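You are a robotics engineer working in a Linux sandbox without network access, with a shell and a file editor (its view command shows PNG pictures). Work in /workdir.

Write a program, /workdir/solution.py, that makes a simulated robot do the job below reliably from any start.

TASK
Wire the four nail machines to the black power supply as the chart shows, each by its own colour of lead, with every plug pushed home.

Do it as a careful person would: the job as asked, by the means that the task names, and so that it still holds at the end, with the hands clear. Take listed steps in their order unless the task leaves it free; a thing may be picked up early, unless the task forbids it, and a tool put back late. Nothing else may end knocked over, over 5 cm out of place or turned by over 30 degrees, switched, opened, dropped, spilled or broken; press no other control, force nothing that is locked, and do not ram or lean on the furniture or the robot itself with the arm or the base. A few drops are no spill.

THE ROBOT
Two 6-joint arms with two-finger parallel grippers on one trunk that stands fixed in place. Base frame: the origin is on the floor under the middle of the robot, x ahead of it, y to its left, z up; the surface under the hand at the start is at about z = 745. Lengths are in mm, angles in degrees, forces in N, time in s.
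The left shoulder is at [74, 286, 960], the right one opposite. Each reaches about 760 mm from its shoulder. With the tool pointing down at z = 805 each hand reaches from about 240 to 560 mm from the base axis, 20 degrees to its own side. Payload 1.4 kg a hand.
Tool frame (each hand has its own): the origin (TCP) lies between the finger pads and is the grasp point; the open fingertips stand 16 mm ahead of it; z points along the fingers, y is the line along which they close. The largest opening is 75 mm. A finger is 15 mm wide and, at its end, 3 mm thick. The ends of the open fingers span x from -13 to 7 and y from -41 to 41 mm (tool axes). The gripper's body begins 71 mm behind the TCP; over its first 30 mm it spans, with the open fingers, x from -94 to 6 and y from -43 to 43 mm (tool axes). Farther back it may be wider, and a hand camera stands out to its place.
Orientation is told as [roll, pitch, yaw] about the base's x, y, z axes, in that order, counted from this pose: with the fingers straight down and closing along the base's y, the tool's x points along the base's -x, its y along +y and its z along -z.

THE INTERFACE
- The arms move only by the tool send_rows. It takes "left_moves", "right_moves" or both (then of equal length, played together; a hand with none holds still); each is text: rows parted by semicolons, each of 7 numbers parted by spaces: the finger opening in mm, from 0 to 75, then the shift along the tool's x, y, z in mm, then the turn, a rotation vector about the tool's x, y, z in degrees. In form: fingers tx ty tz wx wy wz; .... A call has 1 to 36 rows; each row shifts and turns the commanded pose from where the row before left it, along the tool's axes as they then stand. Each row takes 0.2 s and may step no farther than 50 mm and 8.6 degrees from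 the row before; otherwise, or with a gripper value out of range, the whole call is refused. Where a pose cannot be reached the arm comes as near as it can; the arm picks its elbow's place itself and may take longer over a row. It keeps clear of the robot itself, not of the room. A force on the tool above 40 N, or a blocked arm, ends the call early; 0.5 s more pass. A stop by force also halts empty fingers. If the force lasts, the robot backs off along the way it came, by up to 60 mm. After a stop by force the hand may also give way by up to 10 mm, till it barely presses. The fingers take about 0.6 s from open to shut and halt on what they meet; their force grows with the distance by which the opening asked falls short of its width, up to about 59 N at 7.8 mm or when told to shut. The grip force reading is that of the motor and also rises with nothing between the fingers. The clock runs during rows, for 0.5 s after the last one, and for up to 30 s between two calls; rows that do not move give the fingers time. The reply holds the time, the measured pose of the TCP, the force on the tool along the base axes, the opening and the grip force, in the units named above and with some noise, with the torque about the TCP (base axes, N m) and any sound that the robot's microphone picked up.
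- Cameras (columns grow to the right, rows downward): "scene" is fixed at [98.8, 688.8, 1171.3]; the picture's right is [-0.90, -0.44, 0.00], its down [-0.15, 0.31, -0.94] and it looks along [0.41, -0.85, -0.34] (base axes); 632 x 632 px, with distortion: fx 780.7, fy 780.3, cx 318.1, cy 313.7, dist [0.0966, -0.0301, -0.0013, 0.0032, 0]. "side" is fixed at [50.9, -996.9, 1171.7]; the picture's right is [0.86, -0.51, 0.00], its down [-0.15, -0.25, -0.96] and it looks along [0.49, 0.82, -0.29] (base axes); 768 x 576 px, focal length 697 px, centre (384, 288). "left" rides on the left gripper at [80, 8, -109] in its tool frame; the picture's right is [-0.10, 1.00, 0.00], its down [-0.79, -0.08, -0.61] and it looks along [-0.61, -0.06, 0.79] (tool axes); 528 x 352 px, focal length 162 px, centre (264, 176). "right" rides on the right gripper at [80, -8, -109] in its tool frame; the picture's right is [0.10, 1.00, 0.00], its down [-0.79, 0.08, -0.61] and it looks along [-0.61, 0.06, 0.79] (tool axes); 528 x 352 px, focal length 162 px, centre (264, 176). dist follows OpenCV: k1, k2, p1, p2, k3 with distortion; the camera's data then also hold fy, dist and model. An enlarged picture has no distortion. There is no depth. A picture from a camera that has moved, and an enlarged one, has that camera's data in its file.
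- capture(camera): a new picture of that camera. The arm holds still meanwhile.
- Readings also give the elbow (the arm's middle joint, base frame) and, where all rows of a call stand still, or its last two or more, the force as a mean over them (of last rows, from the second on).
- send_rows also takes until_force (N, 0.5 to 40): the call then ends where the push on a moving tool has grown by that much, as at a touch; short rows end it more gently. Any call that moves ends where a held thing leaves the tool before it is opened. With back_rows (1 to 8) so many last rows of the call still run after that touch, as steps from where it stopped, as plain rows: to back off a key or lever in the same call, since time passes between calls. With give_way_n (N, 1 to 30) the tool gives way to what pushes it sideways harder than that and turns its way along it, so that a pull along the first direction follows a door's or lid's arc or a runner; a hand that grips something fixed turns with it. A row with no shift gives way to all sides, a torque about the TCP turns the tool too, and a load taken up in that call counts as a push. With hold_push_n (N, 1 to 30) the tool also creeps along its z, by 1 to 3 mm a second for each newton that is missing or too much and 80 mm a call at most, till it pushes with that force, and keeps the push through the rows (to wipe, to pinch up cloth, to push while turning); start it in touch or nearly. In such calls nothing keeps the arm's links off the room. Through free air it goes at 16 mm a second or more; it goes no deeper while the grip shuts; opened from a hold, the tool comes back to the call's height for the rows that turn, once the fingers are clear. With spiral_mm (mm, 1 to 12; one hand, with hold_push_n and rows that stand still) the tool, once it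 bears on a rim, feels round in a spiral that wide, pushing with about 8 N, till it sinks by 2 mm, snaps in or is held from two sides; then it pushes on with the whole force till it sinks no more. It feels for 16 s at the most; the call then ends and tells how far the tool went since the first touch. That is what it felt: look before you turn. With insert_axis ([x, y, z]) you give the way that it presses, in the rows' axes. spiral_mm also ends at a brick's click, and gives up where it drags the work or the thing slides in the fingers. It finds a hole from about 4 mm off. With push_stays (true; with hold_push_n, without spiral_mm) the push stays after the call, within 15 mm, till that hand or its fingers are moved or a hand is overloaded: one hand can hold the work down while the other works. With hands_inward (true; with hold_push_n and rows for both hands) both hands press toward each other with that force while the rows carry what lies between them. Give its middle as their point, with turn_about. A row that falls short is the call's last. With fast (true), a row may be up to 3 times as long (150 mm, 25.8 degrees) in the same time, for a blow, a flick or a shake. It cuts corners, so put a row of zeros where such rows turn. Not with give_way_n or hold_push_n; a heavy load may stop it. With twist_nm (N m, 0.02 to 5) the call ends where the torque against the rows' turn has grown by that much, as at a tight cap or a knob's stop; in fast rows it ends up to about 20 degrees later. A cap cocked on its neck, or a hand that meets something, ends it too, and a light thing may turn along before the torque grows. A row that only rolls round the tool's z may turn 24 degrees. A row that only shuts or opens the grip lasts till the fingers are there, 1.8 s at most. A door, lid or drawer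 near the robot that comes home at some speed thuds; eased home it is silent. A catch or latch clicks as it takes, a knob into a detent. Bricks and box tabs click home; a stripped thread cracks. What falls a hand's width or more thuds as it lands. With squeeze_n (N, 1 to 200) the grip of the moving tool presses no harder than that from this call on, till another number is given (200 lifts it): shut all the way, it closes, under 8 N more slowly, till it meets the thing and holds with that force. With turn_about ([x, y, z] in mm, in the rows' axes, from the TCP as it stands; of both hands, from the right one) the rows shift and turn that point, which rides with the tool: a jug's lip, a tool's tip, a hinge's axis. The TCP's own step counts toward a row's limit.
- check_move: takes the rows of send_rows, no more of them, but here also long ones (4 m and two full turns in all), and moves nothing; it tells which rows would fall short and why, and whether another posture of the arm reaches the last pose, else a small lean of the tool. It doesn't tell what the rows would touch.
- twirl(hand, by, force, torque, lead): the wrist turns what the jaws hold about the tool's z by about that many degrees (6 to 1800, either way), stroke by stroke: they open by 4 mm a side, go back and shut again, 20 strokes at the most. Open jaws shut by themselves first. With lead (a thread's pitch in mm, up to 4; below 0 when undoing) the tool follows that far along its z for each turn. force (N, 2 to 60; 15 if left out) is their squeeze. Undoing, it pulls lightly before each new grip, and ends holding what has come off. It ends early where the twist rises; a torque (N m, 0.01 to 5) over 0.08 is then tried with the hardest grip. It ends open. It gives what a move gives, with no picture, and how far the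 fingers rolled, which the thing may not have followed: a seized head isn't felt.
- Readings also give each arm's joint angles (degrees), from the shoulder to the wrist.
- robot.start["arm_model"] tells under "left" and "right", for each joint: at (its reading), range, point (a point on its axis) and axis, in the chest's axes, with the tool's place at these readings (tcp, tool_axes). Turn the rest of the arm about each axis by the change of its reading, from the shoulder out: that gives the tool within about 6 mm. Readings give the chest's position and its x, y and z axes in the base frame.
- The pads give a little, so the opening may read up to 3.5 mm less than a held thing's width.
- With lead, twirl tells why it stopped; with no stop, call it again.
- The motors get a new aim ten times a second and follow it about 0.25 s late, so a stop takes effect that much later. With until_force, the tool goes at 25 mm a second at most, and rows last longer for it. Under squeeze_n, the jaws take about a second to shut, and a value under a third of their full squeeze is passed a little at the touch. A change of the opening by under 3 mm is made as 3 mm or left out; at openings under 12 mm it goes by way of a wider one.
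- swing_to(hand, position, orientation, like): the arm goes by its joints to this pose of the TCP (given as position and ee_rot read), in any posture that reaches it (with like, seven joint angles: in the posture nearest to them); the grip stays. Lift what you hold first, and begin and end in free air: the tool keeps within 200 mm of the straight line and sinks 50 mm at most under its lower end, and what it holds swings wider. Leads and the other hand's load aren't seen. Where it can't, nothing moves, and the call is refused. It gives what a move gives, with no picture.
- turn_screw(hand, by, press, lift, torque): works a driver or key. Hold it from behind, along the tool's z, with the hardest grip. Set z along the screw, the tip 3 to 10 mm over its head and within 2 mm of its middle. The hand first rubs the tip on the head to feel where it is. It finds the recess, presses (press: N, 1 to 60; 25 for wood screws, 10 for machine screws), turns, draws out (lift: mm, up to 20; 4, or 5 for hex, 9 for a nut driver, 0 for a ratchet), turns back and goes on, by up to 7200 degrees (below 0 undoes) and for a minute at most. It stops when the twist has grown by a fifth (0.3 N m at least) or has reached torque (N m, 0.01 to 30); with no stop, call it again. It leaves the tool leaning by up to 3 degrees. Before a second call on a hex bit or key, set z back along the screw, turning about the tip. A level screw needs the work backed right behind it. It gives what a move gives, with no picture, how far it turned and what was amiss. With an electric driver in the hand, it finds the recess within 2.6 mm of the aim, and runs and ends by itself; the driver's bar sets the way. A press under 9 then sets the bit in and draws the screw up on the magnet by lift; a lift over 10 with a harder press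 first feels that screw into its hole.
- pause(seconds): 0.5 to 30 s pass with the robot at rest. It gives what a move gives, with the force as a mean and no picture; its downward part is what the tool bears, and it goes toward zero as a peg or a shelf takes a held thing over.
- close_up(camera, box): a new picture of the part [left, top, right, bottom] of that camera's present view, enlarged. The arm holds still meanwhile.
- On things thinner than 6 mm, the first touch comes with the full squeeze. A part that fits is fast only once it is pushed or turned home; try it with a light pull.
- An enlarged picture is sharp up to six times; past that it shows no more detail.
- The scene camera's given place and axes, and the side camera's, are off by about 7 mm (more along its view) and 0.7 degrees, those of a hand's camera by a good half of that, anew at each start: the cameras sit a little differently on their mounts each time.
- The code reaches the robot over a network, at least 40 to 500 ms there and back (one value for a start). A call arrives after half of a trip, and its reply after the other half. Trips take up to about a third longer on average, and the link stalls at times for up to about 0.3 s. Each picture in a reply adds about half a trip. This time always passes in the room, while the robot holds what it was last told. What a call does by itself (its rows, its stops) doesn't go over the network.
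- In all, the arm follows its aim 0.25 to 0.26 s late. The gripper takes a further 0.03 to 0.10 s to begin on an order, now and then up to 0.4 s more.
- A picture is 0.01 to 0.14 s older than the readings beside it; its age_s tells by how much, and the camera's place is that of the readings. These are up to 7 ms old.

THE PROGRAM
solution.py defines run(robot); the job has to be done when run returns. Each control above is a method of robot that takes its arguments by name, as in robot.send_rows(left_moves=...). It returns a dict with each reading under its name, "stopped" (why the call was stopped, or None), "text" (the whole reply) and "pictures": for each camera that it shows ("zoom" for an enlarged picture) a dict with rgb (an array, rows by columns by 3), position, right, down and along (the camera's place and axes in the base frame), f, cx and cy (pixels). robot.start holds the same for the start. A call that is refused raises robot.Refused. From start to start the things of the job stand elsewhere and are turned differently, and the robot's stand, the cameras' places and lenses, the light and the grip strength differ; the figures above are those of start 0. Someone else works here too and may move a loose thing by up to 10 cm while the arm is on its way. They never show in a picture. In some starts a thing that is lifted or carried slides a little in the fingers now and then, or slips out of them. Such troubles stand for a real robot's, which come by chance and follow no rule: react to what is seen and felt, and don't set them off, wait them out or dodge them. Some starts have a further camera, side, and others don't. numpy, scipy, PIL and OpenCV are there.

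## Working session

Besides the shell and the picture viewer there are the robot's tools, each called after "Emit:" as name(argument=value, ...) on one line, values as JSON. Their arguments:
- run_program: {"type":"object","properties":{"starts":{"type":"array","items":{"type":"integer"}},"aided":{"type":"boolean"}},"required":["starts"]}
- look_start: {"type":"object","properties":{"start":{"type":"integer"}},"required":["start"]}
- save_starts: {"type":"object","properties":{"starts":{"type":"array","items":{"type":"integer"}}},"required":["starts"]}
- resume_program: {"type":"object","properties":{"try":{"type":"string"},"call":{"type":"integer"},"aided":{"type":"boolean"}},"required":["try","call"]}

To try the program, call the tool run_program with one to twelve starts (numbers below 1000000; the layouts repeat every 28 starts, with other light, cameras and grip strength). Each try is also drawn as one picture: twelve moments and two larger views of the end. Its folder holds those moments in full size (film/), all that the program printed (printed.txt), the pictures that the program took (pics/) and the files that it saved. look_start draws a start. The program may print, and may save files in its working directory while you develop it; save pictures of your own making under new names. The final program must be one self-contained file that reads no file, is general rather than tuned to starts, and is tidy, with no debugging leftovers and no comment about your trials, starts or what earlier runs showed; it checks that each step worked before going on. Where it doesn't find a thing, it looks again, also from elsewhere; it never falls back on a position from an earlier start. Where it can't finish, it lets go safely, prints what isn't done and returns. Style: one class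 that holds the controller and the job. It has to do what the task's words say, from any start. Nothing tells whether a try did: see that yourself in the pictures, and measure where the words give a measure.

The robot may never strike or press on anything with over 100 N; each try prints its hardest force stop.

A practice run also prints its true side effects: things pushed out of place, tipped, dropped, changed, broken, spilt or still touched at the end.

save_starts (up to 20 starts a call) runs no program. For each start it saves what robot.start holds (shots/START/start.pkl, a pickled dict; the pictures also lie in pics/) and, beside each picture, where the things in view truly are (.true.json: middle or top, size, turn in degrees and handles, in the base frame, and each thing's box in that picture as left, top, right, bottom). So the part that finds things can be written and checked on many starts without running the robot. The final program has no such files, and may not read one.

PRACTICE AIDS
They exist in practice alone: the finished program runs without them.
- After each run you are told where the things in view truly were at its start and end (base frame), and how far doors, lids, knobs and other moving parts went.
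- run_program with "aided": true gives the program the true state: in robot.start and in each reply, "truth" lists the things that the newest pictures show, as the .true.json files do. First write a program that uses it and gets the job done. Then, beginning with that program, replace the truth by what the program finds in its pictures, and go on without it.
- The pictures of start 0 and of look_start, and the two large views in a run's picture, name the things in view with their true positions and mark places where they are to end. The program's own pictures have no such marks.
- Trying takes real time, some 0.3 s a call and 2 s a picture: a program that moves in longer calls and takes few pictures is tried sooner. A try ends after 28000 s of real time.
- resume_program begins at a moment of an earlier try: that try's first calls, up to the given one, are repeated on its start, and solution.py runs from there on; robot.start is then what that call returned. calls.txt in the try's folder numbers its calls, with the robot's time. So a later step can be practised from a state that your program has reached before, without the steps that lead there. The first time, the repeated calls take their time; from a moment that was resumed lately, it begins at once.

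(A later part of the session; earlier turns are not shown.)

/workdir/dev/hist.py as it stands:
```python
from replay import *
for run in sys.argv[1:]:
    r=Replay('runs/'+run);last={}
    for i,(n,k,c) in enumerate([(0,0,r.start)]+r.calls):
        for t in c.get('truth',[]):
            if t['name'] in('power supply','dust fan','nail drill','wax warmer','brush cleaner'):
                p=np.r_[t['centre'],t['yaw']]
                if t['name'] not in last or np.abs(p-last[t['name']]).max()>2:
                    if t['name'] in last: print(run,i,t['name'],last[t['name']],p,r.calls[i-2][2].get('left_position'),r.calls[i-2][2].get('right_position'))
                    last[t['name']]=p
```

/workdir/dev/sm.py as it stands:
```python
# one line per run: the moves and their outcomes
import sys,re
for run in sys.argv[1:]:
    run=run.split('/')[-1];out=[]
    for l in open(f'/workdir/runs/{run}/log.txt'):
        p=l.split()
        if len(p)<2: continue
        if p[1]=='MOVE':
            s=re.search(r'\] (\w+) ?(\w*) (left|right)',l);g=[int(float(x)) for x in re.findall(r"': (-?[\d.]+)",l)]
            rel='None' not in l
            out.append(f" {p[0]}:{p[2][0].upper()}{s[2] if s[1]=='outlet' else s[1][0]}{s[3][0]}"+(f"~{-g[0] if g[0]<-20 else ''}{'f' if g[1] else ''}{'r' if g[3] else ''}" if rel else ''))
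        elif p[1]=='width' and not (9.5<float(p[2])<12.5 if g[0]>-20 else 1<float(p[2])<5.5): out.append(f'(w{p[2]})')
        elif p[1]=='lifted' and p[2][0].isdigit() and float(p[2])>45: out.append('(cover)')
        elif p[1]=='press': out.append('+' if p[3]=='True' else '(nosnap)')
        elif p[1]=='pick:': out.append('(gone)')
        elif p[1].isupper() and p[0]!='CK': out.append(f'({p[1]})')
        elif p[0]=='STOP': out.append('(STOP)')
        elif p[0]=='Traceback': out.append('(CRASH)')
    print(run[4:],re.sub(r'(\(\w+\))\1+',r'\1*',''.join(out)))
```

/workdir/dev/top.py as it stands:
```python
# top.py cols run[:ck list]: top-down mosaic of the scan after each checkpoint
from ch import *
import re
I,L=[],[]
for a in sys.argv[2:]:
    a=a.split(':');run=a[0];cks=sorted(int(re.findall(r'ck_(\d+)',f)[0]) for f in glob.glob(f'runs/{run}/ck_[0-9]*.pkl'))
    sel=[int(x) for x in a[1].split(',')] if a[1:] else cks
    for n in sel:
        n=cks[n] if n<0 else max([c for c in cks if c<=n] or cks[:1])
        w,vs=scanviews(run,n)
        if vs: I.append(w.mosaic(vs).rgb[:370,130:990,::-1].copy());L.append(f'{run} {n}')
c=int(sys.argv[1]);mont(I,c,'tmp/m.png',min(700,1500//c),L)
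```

Emit:
run_program(starts=[13,18,19,22,24,25,26,27,0,1,2,3], aided=true)

```text
start 13: the program ran to its end; ended at 1572 s after 1102 calls; force stops 0; side effects: none; picture: runs/022_start13/film.png
truly, at the start (base frame, mm): red lead middle [361.0, -247.0, 747.0]; red plug middle [378.0, -77.0, 751.0], turned 168.0 degrees; red plug middle [421.0, -90.0, 751.0], turned -6.0 degrees; green lead middle [329.0, 281.0, 747.0]; green plug middle [301.0, 113.0, 751.0], turned 139.0 degrees; green plug middle [345.0, 112.0, 751.0], turned 177.0 degrees; yellow lead middle [418.0, 181.0, 747.0]; yellow plug middle [409.0, 19.0, 751.0], turned -6.0 degrees; yellow plug middle [454.0, 12.0, 751.0], turned 168.0 degrees; blue lead middle [325.0, -396.0, 748.0]; blue plug middle [306.0, -236.0, 751.0], turned 169.0 degrees; blue plug middle [355.0, -221.0, 751.0], turned 172.0 degrees; wax warmer middle [538.0, -250.0, 796.0], turned -88.0 degrees; brush cleaner middle [543.0, -400.0, 797.0], turned -88.0 degrees; dust fan middle [524.0, 140.0, 779.0], turned -88.0 degrees; nail drill middle [519.0, 289.0, 791.0], turned -88.0 degrees
truly, at the end (base frame, mm): red lead middle [374.0, 64.0, 761.0]; red plug middle [460.0, 287.0, 779.0], turned -87.0 degrees; red plug middle [534.0, -118.0, 779.0], turned -27.0 degrees; green lead middle [355.0, 39.0, 757.0]; green plug middle [465.0, 139.0, 779.0], turned -109.0 degrees; green plug middle [533.0, -77.0, 779.0], turned -86.0 degrees; yellow lead middle [349.0, -126.0, 758.0]; yellow plug middle [479.0, -252.0, 779.0], turned -89.0 degrees; yellow plug middle [531.0, -35.0, 778.0], turned -94.0 degrees; blue lead middle [381.0, -196.0, 757.0]; blue plug middle [529.0, 7.0, 779.0], turned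 -86.0 degrees; blue plug middle [484.0, -402.0, 779.0], turned -57.0 degrees; brush cleaner middle [544.0, -400.0, 797.0], turned -88.0 degrees; gel polish bottle middle [363.0, -672.0, 780.0], turned -88.0 degrees; wax warmer middle [538.0, -250.0, 796.0], turned -88.0 degrees; gel polish bottle middle [428.0, -669.0, 780.0], turned -88.0 degrees

start 18: the program ran to its end; ended at 1118 s after 756 calls; force stops 0; side effects: none; picture: runs/022_start18/film.png
truly, at the start (base frame, mm): red lead middle [336.0, -174.0, 749.0]; red plug middle [369.0, -9.0, 751.0], turned 160.0 degrees; red plug middle [411.0, -23.0, 751.0], turned -18.0 degrees; green lead middle [366.0, 259.0, 749.0]; green plug middle [316.0, 127.0, 751.0], turned -172.0 degrees; green plug middle [351.0, 69.0, 751.0], turned 165.0 degrees; yellow lead middle [399.0, 314.0, 748.0]; yellow plug middle [386.0, 144.0, 752.0], turned -38.0 degrees; yellow plug middle [430.0, 148.0, 751.0], turned 14.0 degrees; blue lead middle [394.0, -363.0, 747.0]; blue plug middle [310.0, -215.0, 751.0], turned -164.0 degrees; blue plug middle [352.0, -198.0, 751.0], turned 26.0 degrees; dust fan middle [524.0, 210.0, 779.0], turned -88.0 degrees; wax warmer middle [538.0, -179.0, 796.0], turned -88.0 degrees; nail drill middle [519.0, 360.0, 791.0], turned -88.0 degrees; brush cleaner middle [543.0, -329.0, 797.0], turned -88.0 degrees
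truly, at the end (base frame, mm): red lead middle [367.0, 131.0, 757.0]; red plug middle [460.0, 358.0, 779.0], turned 87.0 degrees; red plug middle [535.0, -48.0, 779.0], turned -47.0 degrees; green lead middle [377.0, 43.0, 761.0]; green plug middle [533.0, -6.0, 779.0], turned -98.0 degrees; green plug middle [464.0, 208.0, 779.0], turned -95.0 degrees; yellow lead middle [393.0, 12.0, 758.0]; yellow plug middle [480.0, -181.0, 779.0], turned 93.0 degrees; yellow plug middle [532.0, 36.0, 779.0], turned 108.0 degrees; blue lead middle [379.0, -123.0, 757.0]; blue plug middle [530.0, 78.0, 779.0], turned -87.0 degrees; blue plug middle [484.0, -331.0, 779.0], turned -87.0 degrees; gel polish bottle middle [363.0, -601.0, 780.0], turned -88.0 degrees; nail drill middle [520.0, 360.0, 791.0], turned -88.0 degrees; gel polish bottle middle [428.0, -598.0, 780.0], turned -88.0 degrees; gel polish bottle middle [365.0, -666.0, 780.0], turned -88.0 degrees

start 19: the program ran to its end; ended at 1114 s after 831 calls; force stops 0; side effects: none; picture: runs/022_start19/film.png
truly, at the start (base frame, mm): red lead middle [434.0, -234.0, 774.0]; red plug middle [361.0, -101.0, 751.0], turned -149.0 degrees; red plug middle [395.0, -72.0, 751.0], turned 41.0 degrees; green lead middle [215.0, 220.0, 738.0]; green plug middle [288.0, 67.0, 751.0], turned -144.0 degrees; green plug middle [324.0, 93.0, 751.0], turned -145.0 degrees; yellow lead middle [369.0, 313.0, 747.0]; yellow plug middle [369.0, 144.0, 751.0], turned 12.0 degrees; yellow plug middle [413.0, 149.0, 751.0], turned 180.0 degrees; blue lead middle [348.0, -186.0, 747.0]; blue plug middle [278.0, -31.0, 751.0], turned -168.0 degrees; blue plug middle [321.0, -18.0, 751.0], turned 21.0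 degrees; dust fan middle [489.0, 246.0, 779.0], turned -88.0 degrees; wax warmer middle [503.0, -144.0, 796.0], turned -88.0 degrees; nail drill middle [484.0, 395.0, 791.0], turned -88.0 degrees; brush cleaner middle [508.0, -294.0, 797.0], turned -88.0 degrees
truly, at the end (base frame, mm): red lead middle [370.0, 130.0, 771.0]; red plug middle [424.0, 393.0, 779.0], turned 94.0 degrees; red plug middle [499.0, -13.0, 779.0], turned 92.0 degrees; green lead middle [309.0, 105.0, 758.0]; green plug middle [498.0, 30.0, 779.0], turned -90.0 degrees; green plug middle [429.0, 244.0, 779.0], turned -89.0 degrees; yellow lead middle [342.0, 0.0, 761.0]; yellow plug middle [496.0, 71.0, 779.0], turned -155.0 degrees; yellow plug middle [444.0, -146.0, 779.0], turned -94.0 degrees; blue lead middle [364.0, -49.0, 766.0]; blue plug middle [495.0, 113.0, 779.0], turned -86.0 degrees; blue plug middle [440.0, -275.0, 779.0], turned -128.0 degrees; gel polish bottle middle [327.0, -566.0, 780.0], turned -88.0 degrees; gel polish bottle middle [392.0, -563.0, 780.0], turned -88.0 degrees; nail drill middle [483.0, 396.0, 791.0], turned -88.0 degrees; gel polish bottle middle [330.0, -631.0, 780.0], turned -88.0 degrees

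start 22: the program ran to its end; ended at 1325 s after 946 calls; force stops 0; side effects: none; picture: runs/022_start22/film.png
truly, at the start (base frame, mm): red lead middle [387.0, -230.0, 747.0]; red plug middle [334.0, -69.0, 751.0], turned -172.0 degrees; red plug middle [378.0, -60.0, 751.0], turned 15.0 degrees; green lead middle [251.0, 255.0, 748.0]; green plug middle [264.0, 83.0, 751.0], turned -168.0 degrees; green plug middle [306.0, 97.0, 751.0], turned -164.0 degrees; yellow lead middle [324.0, 239.0, 748.0]; yellow plug middle [363.0, 81.0, 751.0], turned 11.0 degrees; yellow plug middle [409.0, 84.0, 751.0], turned 28.0 degrees; blue lead middle [213.0, -302.0, 717.0]; blue plug middle [252.0, -144.0, 752.0], turned -29.0 degrees; blue plug middle [293.0, -166.0, 751.0], turned -29.0 degrees; wax warmer middle [503.0, -215.0, 796.0], turned -88.0 degrees; dust fan middle [489.0, 175.0, 779.0], turned -88.0 degrees; brush cleaner middle [508.0, -365.0, 797.0], turned -88.0 degrees; nail drill middle [484.0, 325.0, 791.0], turned -88.0 degrees
truly, at the end (base frame, mm): red lead middle [338.0, 101.0, 756.0]; red plug middle [420.0, 323.0, 779.0], turned -92.0 degrees; red plug middle [500.0, -84.0, 779.0], turned -52.0 degrees; green lead middle [337.0, 8.0, 761.0]; green plug middle [498.0, -42.0, 779.0], turned -103.0 degrees; green plug middle [430.0, 172.0, 779.0], turned -93.0 degrees; yellow lead middle [353.0, -28.0, 758.0]; yellow plug middle [444.0, -216.0, 779.0], turned 91.0 degrees; yellow plug middle [496.0, 0.0, 779.0], turned -137.0 degrees; blue lead middle [343.0, -130.0, 760.0]; blue plug middle [494.0, 42.0, 779.0], turned -87.0 degrees; blue plug middle [445.0, -360.0, 779.0], turned -93.0 degrees; brush cleaner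 middle [505.0, -363.0, 797.0], turned -92.0 degrees; gel polish bottle middle [327.0, -636.0, 780.0], turned -88.0 degrees; nail drill middle [480.0, 325.0, 791.0], turned -88.0 degrees; gel polish bottle middle [392.0, -634.0, 780.0], turned -88.0 degrees

start 24: the program ran to its end; ended at 1027 s after 752 calls; force stops 0; side effects: none; picture: runs/022_start24/film.png
truly, at the start (base frame, mm): red lead middle [383.0, -220.0, 747.0]; red plug middle [332.0, -65.0, 751.0], turned -157.0 degrees; red plug middle [373.0, -48.0, 751.0], turned 25.0 degrees; green lead middle [247.0, 175.0, 747.0]; green plug middle [288.0, 10.0, 751.0], turned -159.0 degrees; green plug middle [330.0, 27.0, 751.0], turned -160.0 degrees; yellow lead middle [395.0, 253.0, 747.0]; yellow plug middle [373.0, 84.0, 751.0], turned 5.0 degrees; yellow plug middle [417.0, 84.0, 751.0], turned 172.0 degrees; blue lead middle [314.0, -304.0, 747.0]; blue plug middle [274.0, -139.0, 751.0], turned 180.0 degrees; blue plug middle [319.0, -134.0, 751.0], turned 16.0 degrees; dust fan middle [489.0, 175.0, 779.0], turned -88.0 degrees; wax warmer middle [503.0, -215.0, 796.0], turned -88.0 degrees; nail drill middle [484.0, 325.0, 791.0], turned -88.0 degrees; brush cleaner middle [508.0, -365.0, 797.0], turned -88.0 degrees
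truly, at the end (base frame, mm): red lead middle [334.0, 107.0, 758.0]; red plug middle [424.0, 323.0, 779.0], turned -93.0 degrees; red plug middle [500.0, -84.0, 779.0], turned -63.0 degrees; green lead middle [312.0, 24.0, 756.0]; green plug middle [496.0, -42.0, 778.0], turned -91.0 degrees; green plug middle [430.0, 173.0, 779.0], turned -93.0 degrees; yellow lead middle [337.0, -70.0, 757.0]; yellow plug middle [496.0, 0.0, 779.0], turned -98.0 degrees; yellow plug middle [444.0, -217.0, 779.0], turned -90.0 degrees; blue lead middle [341.0, -158.0, 760.0]; blue plug middle [494.0, 42.0, 779.0], turned -87.0 degrees; blue plug middle [448.0, -366.0, 779.0], turned -59.0 degrees; gel polish bottle middle [327.0, -636.0, 780.0], turned -88.0 degrees; brush cleaner middle [508.0, -364.0, 797.0], turned -88.0 degrees; nail drill middle [483.0, 325.0, 791.0], turned -88.0 degrees; gel polish bottle middle [392.0, -634.0, 780.0], turned -88.0 degrees

start 25: the program ran to its end; ended at 724 s after 520 calls; force stops 0; side effects: green lead a on the floor; green lead b on the floor; picture: runs/022_start25/film.png
truly, at the start (base frame, mm): red lead middle [435.0, -184.0, 747.0]; red plug middle [361.0, -36.0, 751.0], turned -152.0 degrees; red plug middle [401.0, -15.0, 751.0], turned 30.0 degrees; green lead middle [334.0, 330.0, 748.0]; green plug middle [327.0, 160.0, 751.0], turned 112.0 degrees; green plug middle [373.0, 164.0, 751.0], turned -162.0 degrees; yellow lead middle [376.0, 247.0, 747.0]; yellow plug middle [425.0, 84.0, 751.0], turned 31.0 degrees; yellow plug middle [466.0, 102.0, 751.0], turned -169.0 degrees; blue lead middle [269.0, -310.0, 688.0]; blue plug middle [324.0, -173.0, 751.0], turned -35.0 degrees; blue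 plug middle [357.0, -207.0, 751.0], turned -39.0 degrees; dust fan middle [560.0, 175.0, 779.0], turned -88.0 degrees; nail drill middle [554.0, 325.0, 791.0], turned -88.0 degrees; wax warmer middle [573.0, -215.0, 796.0], turned -88.0 degrees
truly, at the end (base frame, mm): red lead middle [405.0, 96.0, 758.0]; red plug middle [496.0, 323.0, 779.0], turned -87.0 degrees; red plug middle [570.0, -83.0, 779.0], turned -70.0 degrees; green lead middle [344.0, 269.0, 12.0]; green plug middle [302.0, 189.0, 6.0], turned -164.0 degrees; green plug middle [172.0, 285.0, 6.0], turned 113.0 degrees; yellow lead middle [384.0, -88.0, 758.0]; yellow plug middle [515.0, -217.0, 779.0], turned -95.0 degrees; yellow plug middle [567.0, 0.0, 779.0], turned -140.0 degrees; blue lead middle [416.0, -157.0, 761.0]; blue plug middle [566.0, 42.0, 779.0], turned -87.0 degrees; blue plug middle [520.0, -366.0, 779.0], turned -89.0 degrees; gel polish bottle middle [398.0, -636.0, 780.0], turned -88.0 degrees; gel polish bottle middle [463.0, -634.0, 780.0], turned -88.0 degrees; brush cleaner middle [579.0, -365.0, 797.0], turned -88.0 degrees; nail drill middle [555.0, 325.0, 791.0], turned -88.0 degrees
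Not done: the green lead is not home in the dust fan.
Not done: the green lead is not home in the outlet 3.

start 26: the program ran to its end; ended at 1170 s after 740 calls; force stops 0; side effects: none; picture: runs/022_start26/film.png
truly, at the start (base frame, mm): red lead middle [323.0, -286.0, 747.0]; red plug middle [362.0, -116.0, 751.0], turned 153.0 degrees; red plug middle [400.0, -140.0, 751.0], turned -15.0 degrees; green lead middle [368.0, 161.0, 747.0]; green plug middle [345.0, 13.0, 751.0], turned -2.0 degrees; green plug middle [383.0, -9.0, 751.0], turned 149.0 degrees; yellow lead middle [422.0, 207.0, 747.0]; yellow plug middle [421.0, 37.0, 751.0], turned 12.0 degrees; yellow plug middle [465.0, 43.0, 751.0], turned 176.0 degrees; blue lead middle [267.0, -376.0, 738.0]; blue plug middle [298.0, -209.0, 751.0], turned -17.0 degrees; blue plug middle [342.0, -227.0, 751.0], turned -22.0 degrees; wax warmer middle [538.0, -250.0, 796.0], turned -88.0 degrees; dust fan middle [524.0, 140.0, 779.0], turned -88.0 degrees; nail drill middle [519.0, 290.0, 791.0], turned -88.0 degrees; brush cleaner middle [543.0, -400.0, 797.0], turned -88.0 degrees
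truly, at the end (base frame, mm): red lead middle [380.0, 46.0, 761.0]; red plug middle [460.0, 288.0, 779.0], turned -89.0 degrees; red plug middle [533.0, -118.0, 778.0], turned -49.0 degrees; green lead middle [359.0, 5.0, 757.0]; green plug middle [466.0, 138.0, 779.0], turned -116.0 degrees; green plug middle [533.0, -76.0, 779.0], turned 96.0 degrees; yellow lead middle [388.0, -100.0, 759.0]; yellow plug middle [531.0, -34.0, 779.0], turned 170.0 degrees; yellow plug middle [479.0, -252.0, 779.0], turned -90.0 degrees; blue lead middle [378.0, -192.0, 760.0]; blue plug middle [530.0, 8.0, 779.0], turned -87.0 degrees; blue plug middle [484.0, -402.0, 779.0], turned -88.0 degrees; gel polish bottle middle [363.0, -671.0, 780.0], turned -88.0 degrees; brush cleaner middle [544.0, -400.0, 797.0], turned -88.0 degrees; nail drill middle [519.0, 290.0, 791.0], turned -88.0 degrees; gel polish bottle middle [428.0, -669.0, 780.0], turned -88.0 degrees

start 27: the program ran to its end; ended at 1173 s after 852 calls; force stops 0; side effects: none; picture: runs/022_start27/film.png
truly, at the start (base frame, mm): red lead middle [434.0, -354.0, 748.0]; red plug middle [427.0, -183.0, 751.0], turned 147.0 degrees; red plug middle [465.0, -206.0, 751.0], turned -29.0 degrees; green lead middle [417.0, 30.0, 748.0]; green plug middle [327.0, -111.0, 751.0], turned -20.0 degrees; green plug middle [368.0, -136.0, 751.0], turned 141.0 degrees; yellow lead middle [375.0, 111.0, 748.0]; yellow plug middle [410.0, -29.0, 755.0], turned 171.0 degrees; yellow plug middle [464.0, -55.0, 751.0], turned 9.0 degrees; blue lead middle [400.0, -480.0, 747.0]; blue plug middle [340.0, -320.0, 751.0], turned -173.0 degrees; blue plug middle [384.0, -310.0, 751.0], turned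 25.0 degrees; dust fan middle [560.0, 33.0, 779.0], turned -88.0 degrees; wax warmer middle [573.0, -356.0, 796.0], turned -88.0 degrees; nail drill middle [555.0, 183.0, 791.0], turned -88.0 degrees; brush cleaner middle [579.0, -506.0, 797.0], turned -88.0 degrees
truly, at the end (base frame, mm): red lead middle [413.0, -55.0, 757.0]; red plug middle [494.0, 182.0, 779.0], turned 89.0 degrees; red plug middle [570.0, -225.0, 779.0], turned -76.0 degrees; green lead middle [424.0, -138.0, 766.0]; green plug middle [568.0, -184.0, 779.0], turned -91.0 degrees; green plug middle [501.0, 31.0, 779.0], turned 92.0 degrees; yellow lead middle [417.0, -217.0, 761.0]; yellow plug middle [567.0, -142.0, 779.0], turned -133.0 degrees; yellow plug middle [513.0, -358.0, 779.0], turned -91.0 degrees; blue lead middle [413.0, -302.0, 758.0]; blue plug middle [564.0, -100.0, 778.0], turned -84.0 degrees; blue plug middle [520.0, -507.0, 779.0], turned 88.0 degrees; wax warmer middle [574.0, -356.0, 796.0], turned -88.0 degrees; brush cleaner middle [579.0, -506.0, 797.0], turned -88.0 degrees; nail drill middle [554.0, 184.0, 791.0], turned -88.0 degrees; gel polish bottle middle [398.0, -778.0, 780.0], turned -88.0 degrees

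start 0: the program ran to its end; ended at 1192 s after 767 calls; force stops 0; side effects: none; picture: runs/022_start0/film.png
truly, at the start (base frame, mm): red lead middle [439.0, -313.0, 747.0]; red plug middle [430.0, -143.0, 751.0], turned 176.0 degrees; red plug middle [474.0, -147.0, 751.0], turned 0.0 degrees; green lead middle [340.0, 187.0, 747.0]; green plug middle [332.0, 17.0, 751.0], turned 155.0 degrees; green plug middle [377.0, 21.0, 751.0], turned -179.0 degrees; yellow lead middle [377.0, 120.0, 748.0]; yellow plug middle [357.0, -49.0, 751.0], turned 2.0 degrees; yellow plug middle [402.0, -48.0, 751.0], turned 3.0 degrees; blue lead middle [325.0, -359.0, 747.0]; blue plug middle [343.0, -190.0, 751.0], turned -13.0 degrees; blue plug middle [387.0, -201.0, 751.0], turned -13.0 degrees; wax warmer middle [573.0, -286.0, 796.0], turned -88.0 degrees; dust fan middle [560.0, 104.0, 779.0], turned -88.0 degrees; brush cleaner middle [579.0, -436.0, 797.0], turned -88.0 degrees; nail drill middle [555.0, 254.0, 791.0], turned -88.0 degrees
truly, at the end (base frame, mm): red lead middle [405.0, 25.0, 760.0]; red plug middle [496.0, 252.0, 779.0], turned -87.0 degrees; red plug middle [570.0, -153.0, 779.0], turned -65.0 degrees; green lead middle [385.0, -47.0, 759.0]; green plug middle [568.0, -111.0, 779.0], turned -90.0 degrees; green plug middle [500.0, 102.0, 778.0], turned -122.0 degrees; yellow lead middle [400.0, -124.0, 758.0]; yellow plug middle [515.0, -288.0, 779.0], turned -87.0 degrees; yellow plug middle [567.0, -69.0, 779.0], turned 97.0 degrees; blue lead middle [412.0, -226.0, 756.0]; blue plug middle [566.0, -28.0, 779.0], turned -86.0 degrees; blue plug middle [520.0, -437.0, 779.0], turned -85.0 degrees; brush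 cleaner middle [579.0, -436.0, 797.0], turned -88.0 degrees; gel polish bottle middle [398.0, -707.0, 780.0], turned -88.0 degrees; wax warmer middle [574.0, -286.0, 796.0], turned -88.0 degrees; nail drill middle [555.0, 254.0, 791.0], turned -88.0 degrees

start 1: the program ran to its end; ended at 799 s after 502 calls; force stops 0; side effects: none; picture: runs/022_start1/film.png
truly, at the start (base frame, mm): red lead middle [465.0, 220.0, 749.0]; red plug middle [383.0, 375.0, 751.0], turned -159.0 degrees; red plug middle [428.0, 380.0, 751.0], turned 128.0 degrees; green lead middle [122.0, 564.0, 747.0]; green plug middle [209.0, 417.0, 751.0], turned 178.0 degrees; green plug middle [244.0, 445.0, 751.0], turned -142.0 degrees; yellow lead middle [209.0, 603.0, 747.0]; yellow plug middle [302.0, 461.0, 751.0], turned 45.0 degrees; yellow plug middle [336.0, 491.0, 751.0], turned -146.0 degrees; blue lead middle [490.0, 137.0, 747.0]; blue plug middle [390.0, 277.0, 751.0], turned -159.0 degrees; blue plug middle [432.0, 289.0, 751.0], turned 10.0 degrees; dust fan middle [322.0, 619.0, 779.0], turned -43.0 degrees; power supply middle [550.0, 578.0, 779.0], turned -43.0 degrees; wax warmer middle [607.0, 353.0, 796.0], turned -43.0 degrees; nail drill middle [212.0, 722.0, 791.0], turned -43.0 degrees
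truly, at the end (base frame, mm): red lead middle [334.0, 460.0, 763.0]; red plug middle [173.0, 679.0, 779.0], turned 121.0 degrees; red plug middle [511.0, 445.0, 779.0], turned 128.0 degrees; green lead middle [261.0, 505.0, 753.0]; green plug middle [217.0, 402.0, 751.0], turned -119.0 degrees; green plug middle [480.0, 474.0, 779.0], turned -74.0 degrees; yellow lead middle [386.0, 307.0, 756.0]; yellow plug middle [567.0, 311.0, 779.0], turned 161.0 degrees; yellow plug middle [449.0, 502.0, 779.0], turned -140.0 degrees; blue lead middle [462.0, 324.0, 763.0]; blue plug middle [419.0, 531.0, 779.0], turned -48.0 degrees; blue plug middle [676.0, 209.0, 779.0], turned -44.0 degrees; dust fan middle [322.0, 619.0, 779.0], turned -43.0 degrees; nail drill middle [213.0, 723.0, 791.0], turned -43.0 degrees; power supply middle [550.0, 579.0, 779.0], turned -43.0 degrees; wax warmer middle [608.0, 355.0, 796.0], turned -43.0 degrees
Not done: the green lead is not home in the dust fan.

start 2: the program ran to its end; ended at 807 s after 618 calls; force stops 0; side effects: none; picture: runs/022_start2/film.png
truly, at the start (base frame, mm): red lead middle [371.0, -165.0, 747.0]; red plug middle [323.0, -1.0, 751.0], turned -174.0 degrees; red plug middle [368.0, 5.0, 751.0], turned 11.0 degrees; green lead middle [303.0, 289.0, 747.0]; green plug middle [266.0, 123.0, 751.0], turned 135.0 degrees; green plug middle [311.0, 119.0, 751.0], turned 172.0 degrees; yellow lead middle [374.0, 246.0, 747.0]; yellow plug middle [355.0, 77.0, 751.0], turned 2.0 degrees; yellow plug middle [400.0, 79.0, 751.0], turned 170.0 degrees; blue lead middle [315.0, -264.0, 747.0]; blue plug middle [278.0, -114.0, 751.0], turned -151.0 degrees; blue plug middle [316.0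, -91.0, 751.0], turned 36.0 degrees; dust fan middle [489.0, 175.0, 779.0], turned -88.0 degrees; wax warmer middle [503.0, -215.0, 796.0], turned -88.0 degrees; nail drill middle [484.0, 325.0, 791.0], turned -88.0 degrees; brush cleaner middle [508.0, -365.0, 797.0], turned -88.0 degrees
truly, at the end (base frame, mm): red lead middle [334.0, 101.0, 759.0]; red plug middle [421.0, 323.0, 780.0], turned -95.0 degrees; red plug middle [500.0, -84.0, 779.0], turned -38.0 degrees; green lead middle [308.0, 43.0, 756.0]; green plug middle [498.0, -42.0, 779.0], turned 179.0 degrees; green plug middle [431.0, 173.0, 779.0], turned -157.0 degrees; yellow lead middle [315.0, -79.0, 757.0]; yellow plug middle [444.0, -217.0, 779.0], turned -91.0 degrees; yellow plug middle [496.0, 0.0, 779.0], turned -144.0 degrees; blue lead middle [345.0, -139.0, 756.0]; blue plug middle [494.0, 42.0, 779.0], turned -79.0 degrees; blue plug middle [447.0, -367.0, 779.0], turned -71.0 degrees; gel polish bottle middle [327.0, -636.0, 780.0], turned -88.0 degrees; nail drill middle [481.0, 325.0, 791.0], turned -88.0 degrees; brush cleaner middle [507.0, -365.0, 797.0], turned -88.0 degrees; gel polish bottle middle [392.0, -634.0, 780.0], turned -88.0 degrees

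start 3: the program ran to its end; ended at 1301 s after 765 calls; force stops 0; side effects: none; picture: runs/022_start3/film.png
truly, at the start (base frame, mm): red lead middle [412.0, -304.0, 747.0]; red plug middle [384.0, -151.0, 751.0], turned -155.0 degrees; red plug middle [424.0, -132.0, 751.0], turned 28.0 degrees; green lead middle [364.0, 139.0, 747.0]; green plug middle [266.0, -1.0, 751.0], turned 126.0 degrees; green plug middle [306.0, -21.0, 751.0], turned 150.0 degrees; yellow lead middle [376.0, 191.0, 749.0]; yellow plug middle [348.0, 33.0, 751.0], turned -3.0 degrees; yellow plug middle [388.0, 20.0, 751.0], turned 155.0 degrees; blue lead middle [233.0, -360.0, 739.0]; blue plug middle [262.0, -193.0, 751.0], turned -19.0 degrees; blue plug middle [304.0, -207.0, 751.0], turned -19.0 degrees; dust fan middle [489.0, 175.0, 779.0], turned -88.0 degrees; wax warmer middle [503.0, -215.0, 796.0], turned -88.0 degrees; nail drill middle [484.0, 325.0, 791.0], turned -88.0 degrees; brush cleaner middle [508.0, -365.0, 797.0], turned -88.0 degrees
truly, at the end (base frame, mm): red lead middle [339.0, 98.0, 768.0]; red plug middle [499.0, -83.0, 779.0], turned 81.0 degrees; red plug middle [423.0, 322.0, 779.0], turned -87.0 degrees; green lead middle [395.0, 116.0, 758.0]; green plug middle [498.0, -41.0, 779.0], turned -97.0 degrees; green plug middle [429.0, 174.0, 779.0], turned -76.0 degrees; yellow lead middle [372.0, -34.0, 764.0]; yellow plug middle [496.0, 1.0, 778.0], turned -130.0 degrees; yellow plug middle [443.0, -217.0, 780.0], turned -85.0 degrees; blue lead middle [343.0, -156.0, 757.0]; blue plug middle [495.0, 43.0, 779.0], turned -87.0 degrees; blue plug middle [448.0, -366.0, 779.0], turned -88.0 degrees; gel polish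 bottle middle [327.0, -636.0, 780.0], turned -88.0 degrees; nail drill middle [483.0, 325.0, 791.0], turned -88.0 degrees; brush cleaner middle [507.0, -364.0, 797.0], turned -88.0 degrees; gel polish bottle middle [392.0, -634.0, 780.0], turned -88.0 degrees
```

```bash
cd /workdir && export OMP_NUM_THREADS=1 OPENBLAS_NUM_THREADS=1 && cp -r src tmp/src_022; python3 dev/sm.py $(cd runs; ls -d 022_*) | cut -c1-600; python3 dev/hist.py $(cd runs; ls -d 022_*) | cut -c1-110 | head -20; python3 dev/top.py 2 022_start25
```

```text
start0  90:Gdl+ 141:Bbr+ 193:R4r+ 240:Y2l+ 291:B1r+ 345:G3l~100 387:G3l+ 443:Rnr~ 480:Ywl~65 520:Rnl+ 580:Ywr(cover) 613:Ywr(cover) 648:Ywr~100 694:Ywr+
start1  83:Bbl+ 136:R4l~ 171:R4l+ 216:Ywl+ 272:Y2l+ 319:G3l+ 369:Rnl+ 431:B1l+
start13  93:R4r+ 143:Bbr+ 192:Gdl+ 243:Y2l~r 283:Y2l(w0.0) 312:Y2l 330:Y2l~50(w0.0) 356:Y2l~65(w0.0) 383:Y2l~80 424:Y2l~ 464:Y2l(SHORT)*(gone) 488:Y2l(SHORT)*(gone) 512:Y2l+ 575:G3l(gone) 589:Ywl~80(w0.0) 615:B1r+ 671:Rnr~120 718:Rnl~80 759:Rnl+ 810:Ywl~100(w0.0) 838:Ywl~120(w1.0) 866:Ywr~145(SHORT) 915:Ywr+ 981:G3l~50 1021:G3l+
start18  93:Gdl+ 144:Bbr~80 184:Bbr+ 236:R4r+ 293:Y2l+ 346:B1r~80 390:G3l+ 450:Rnl~ 488:Rnl+ 550:B1r+ 614:Ywl(STRAIN)(SHORT)(AGAIN) 687:Ywl+
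start19  90:Bbr+ 146:Gdl+ 195:B1r+ 246:R4r~r 285:R4r+ 345:G3l~ 382:G3l+ 438:Y2l~ 476:Y2l+ 528:Ywl(cover) 565:Ywl~50 607:Ywl+ 666:Rnr~120 715:Rnr~ 753:Rnl+
start2  90:R4r+ 141:Bbr+ 197:Gdl+ 243:Y2l+ 294:B1r+ 348:G3l+ 407:Ywl~ 446:Ywr+ 498:Rnr~65 544:Rnl+
start22  90:R4r+ 138:Gdl+ 186:Bbr+ 238:G3l+ 289:Rnr~ 326:Ywl+ 379:Y2l~ 418:Y2l+ 466:B1r~r 503:B1r+ 563:Rnl(cover) 597:Rnl(cover) 633:Rnl(cover) 669:Rnl~100(STRAIN) 703:Rnl~(cover)(STRAIN) 747:Rnl~65(cover) 786:Rnl(cover) 822:Rnl~65r(cover) 861:Rnl+
start24  90:Bbr+ 144:Gdl+ 196:R4r(gone) 209:R4r~50 251:R4r+ 307:G3l+ 357:Y2l~ 396:Y2l+ 449:Ywl~50 491:Rnr~80 534:Ywr+ 587:Rnr~ 625:Rnl+ 677:B1r+
start25  90:R4r+ 141:Bbr+ 192:B1r+ 247:Gdl~100 290:Y2l+ 343:Ywr+ 400:Rnr~ 439:Rnl+
start26  90:Bbr+ 141:Gdl~ 179:Gdl+ 231:R4r+ 280:G3l+ 332:Y2l+ 391:Ywl~r 430:Ywl~ 470:Ywr+ 524:B1r+ 583:Rnr~65(cover) 620:Rnr~100 666:Rnl+
start27  93:Gdl+ 152:R4r+ 202:Bbr~(cover) 241:Bbr~145r(SHORT)* 272:Bbr~r 311:Bbr+ 365:B1r+ 420:Rnr~65(cover) 457:G3l~ 501:G3r+ 553:Y2r+ 610:Rnr~100 656:Rnl+ 713:Ywr~65(w14.0) 739:Ywr~ 781:Ywr+
start3  90:Gdl+ 145:Bbr+ 197:Y2l~ 233:Y2l~ 278:Y2l+ 329:G3l+ 384:B1r~ 421:B1r+ 472:R4r~r 511:R4r+ 559:Rnr~80(SHORT) 608:Rnl+ 654:Ywl~r 695:Ywr+
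022_start19 691 brush cleaner [ 508. -294.  797.  -88.] [ 502. -290.  797.  -96.] [267.7, 417.8, 972.1] [379.4
022_start19 692 brush cleaner [ 502. -290.  797.  -96.] [ 498. -287.  797. -100.] [267.7, 417.8, 972.1] [375.6
022_start2 588 nail drill [484. 325. 791. -88.] [481. 325. 791. -88.] [423.8, 321.0, 787.6] [266.0, -420.8, 98
022_start22 731 brush cleaner [ 508. -365.  797.  -88.] [ 505. -363.  797.  -92.] [368.2, 65.5, 821.2] [288.9,
022_start22 916 nail drill [484. 325. 791. -88.] [480. 325. 791. -88.] [428.5, 323.2, 791.7] [287.6, -426.1, 9
```

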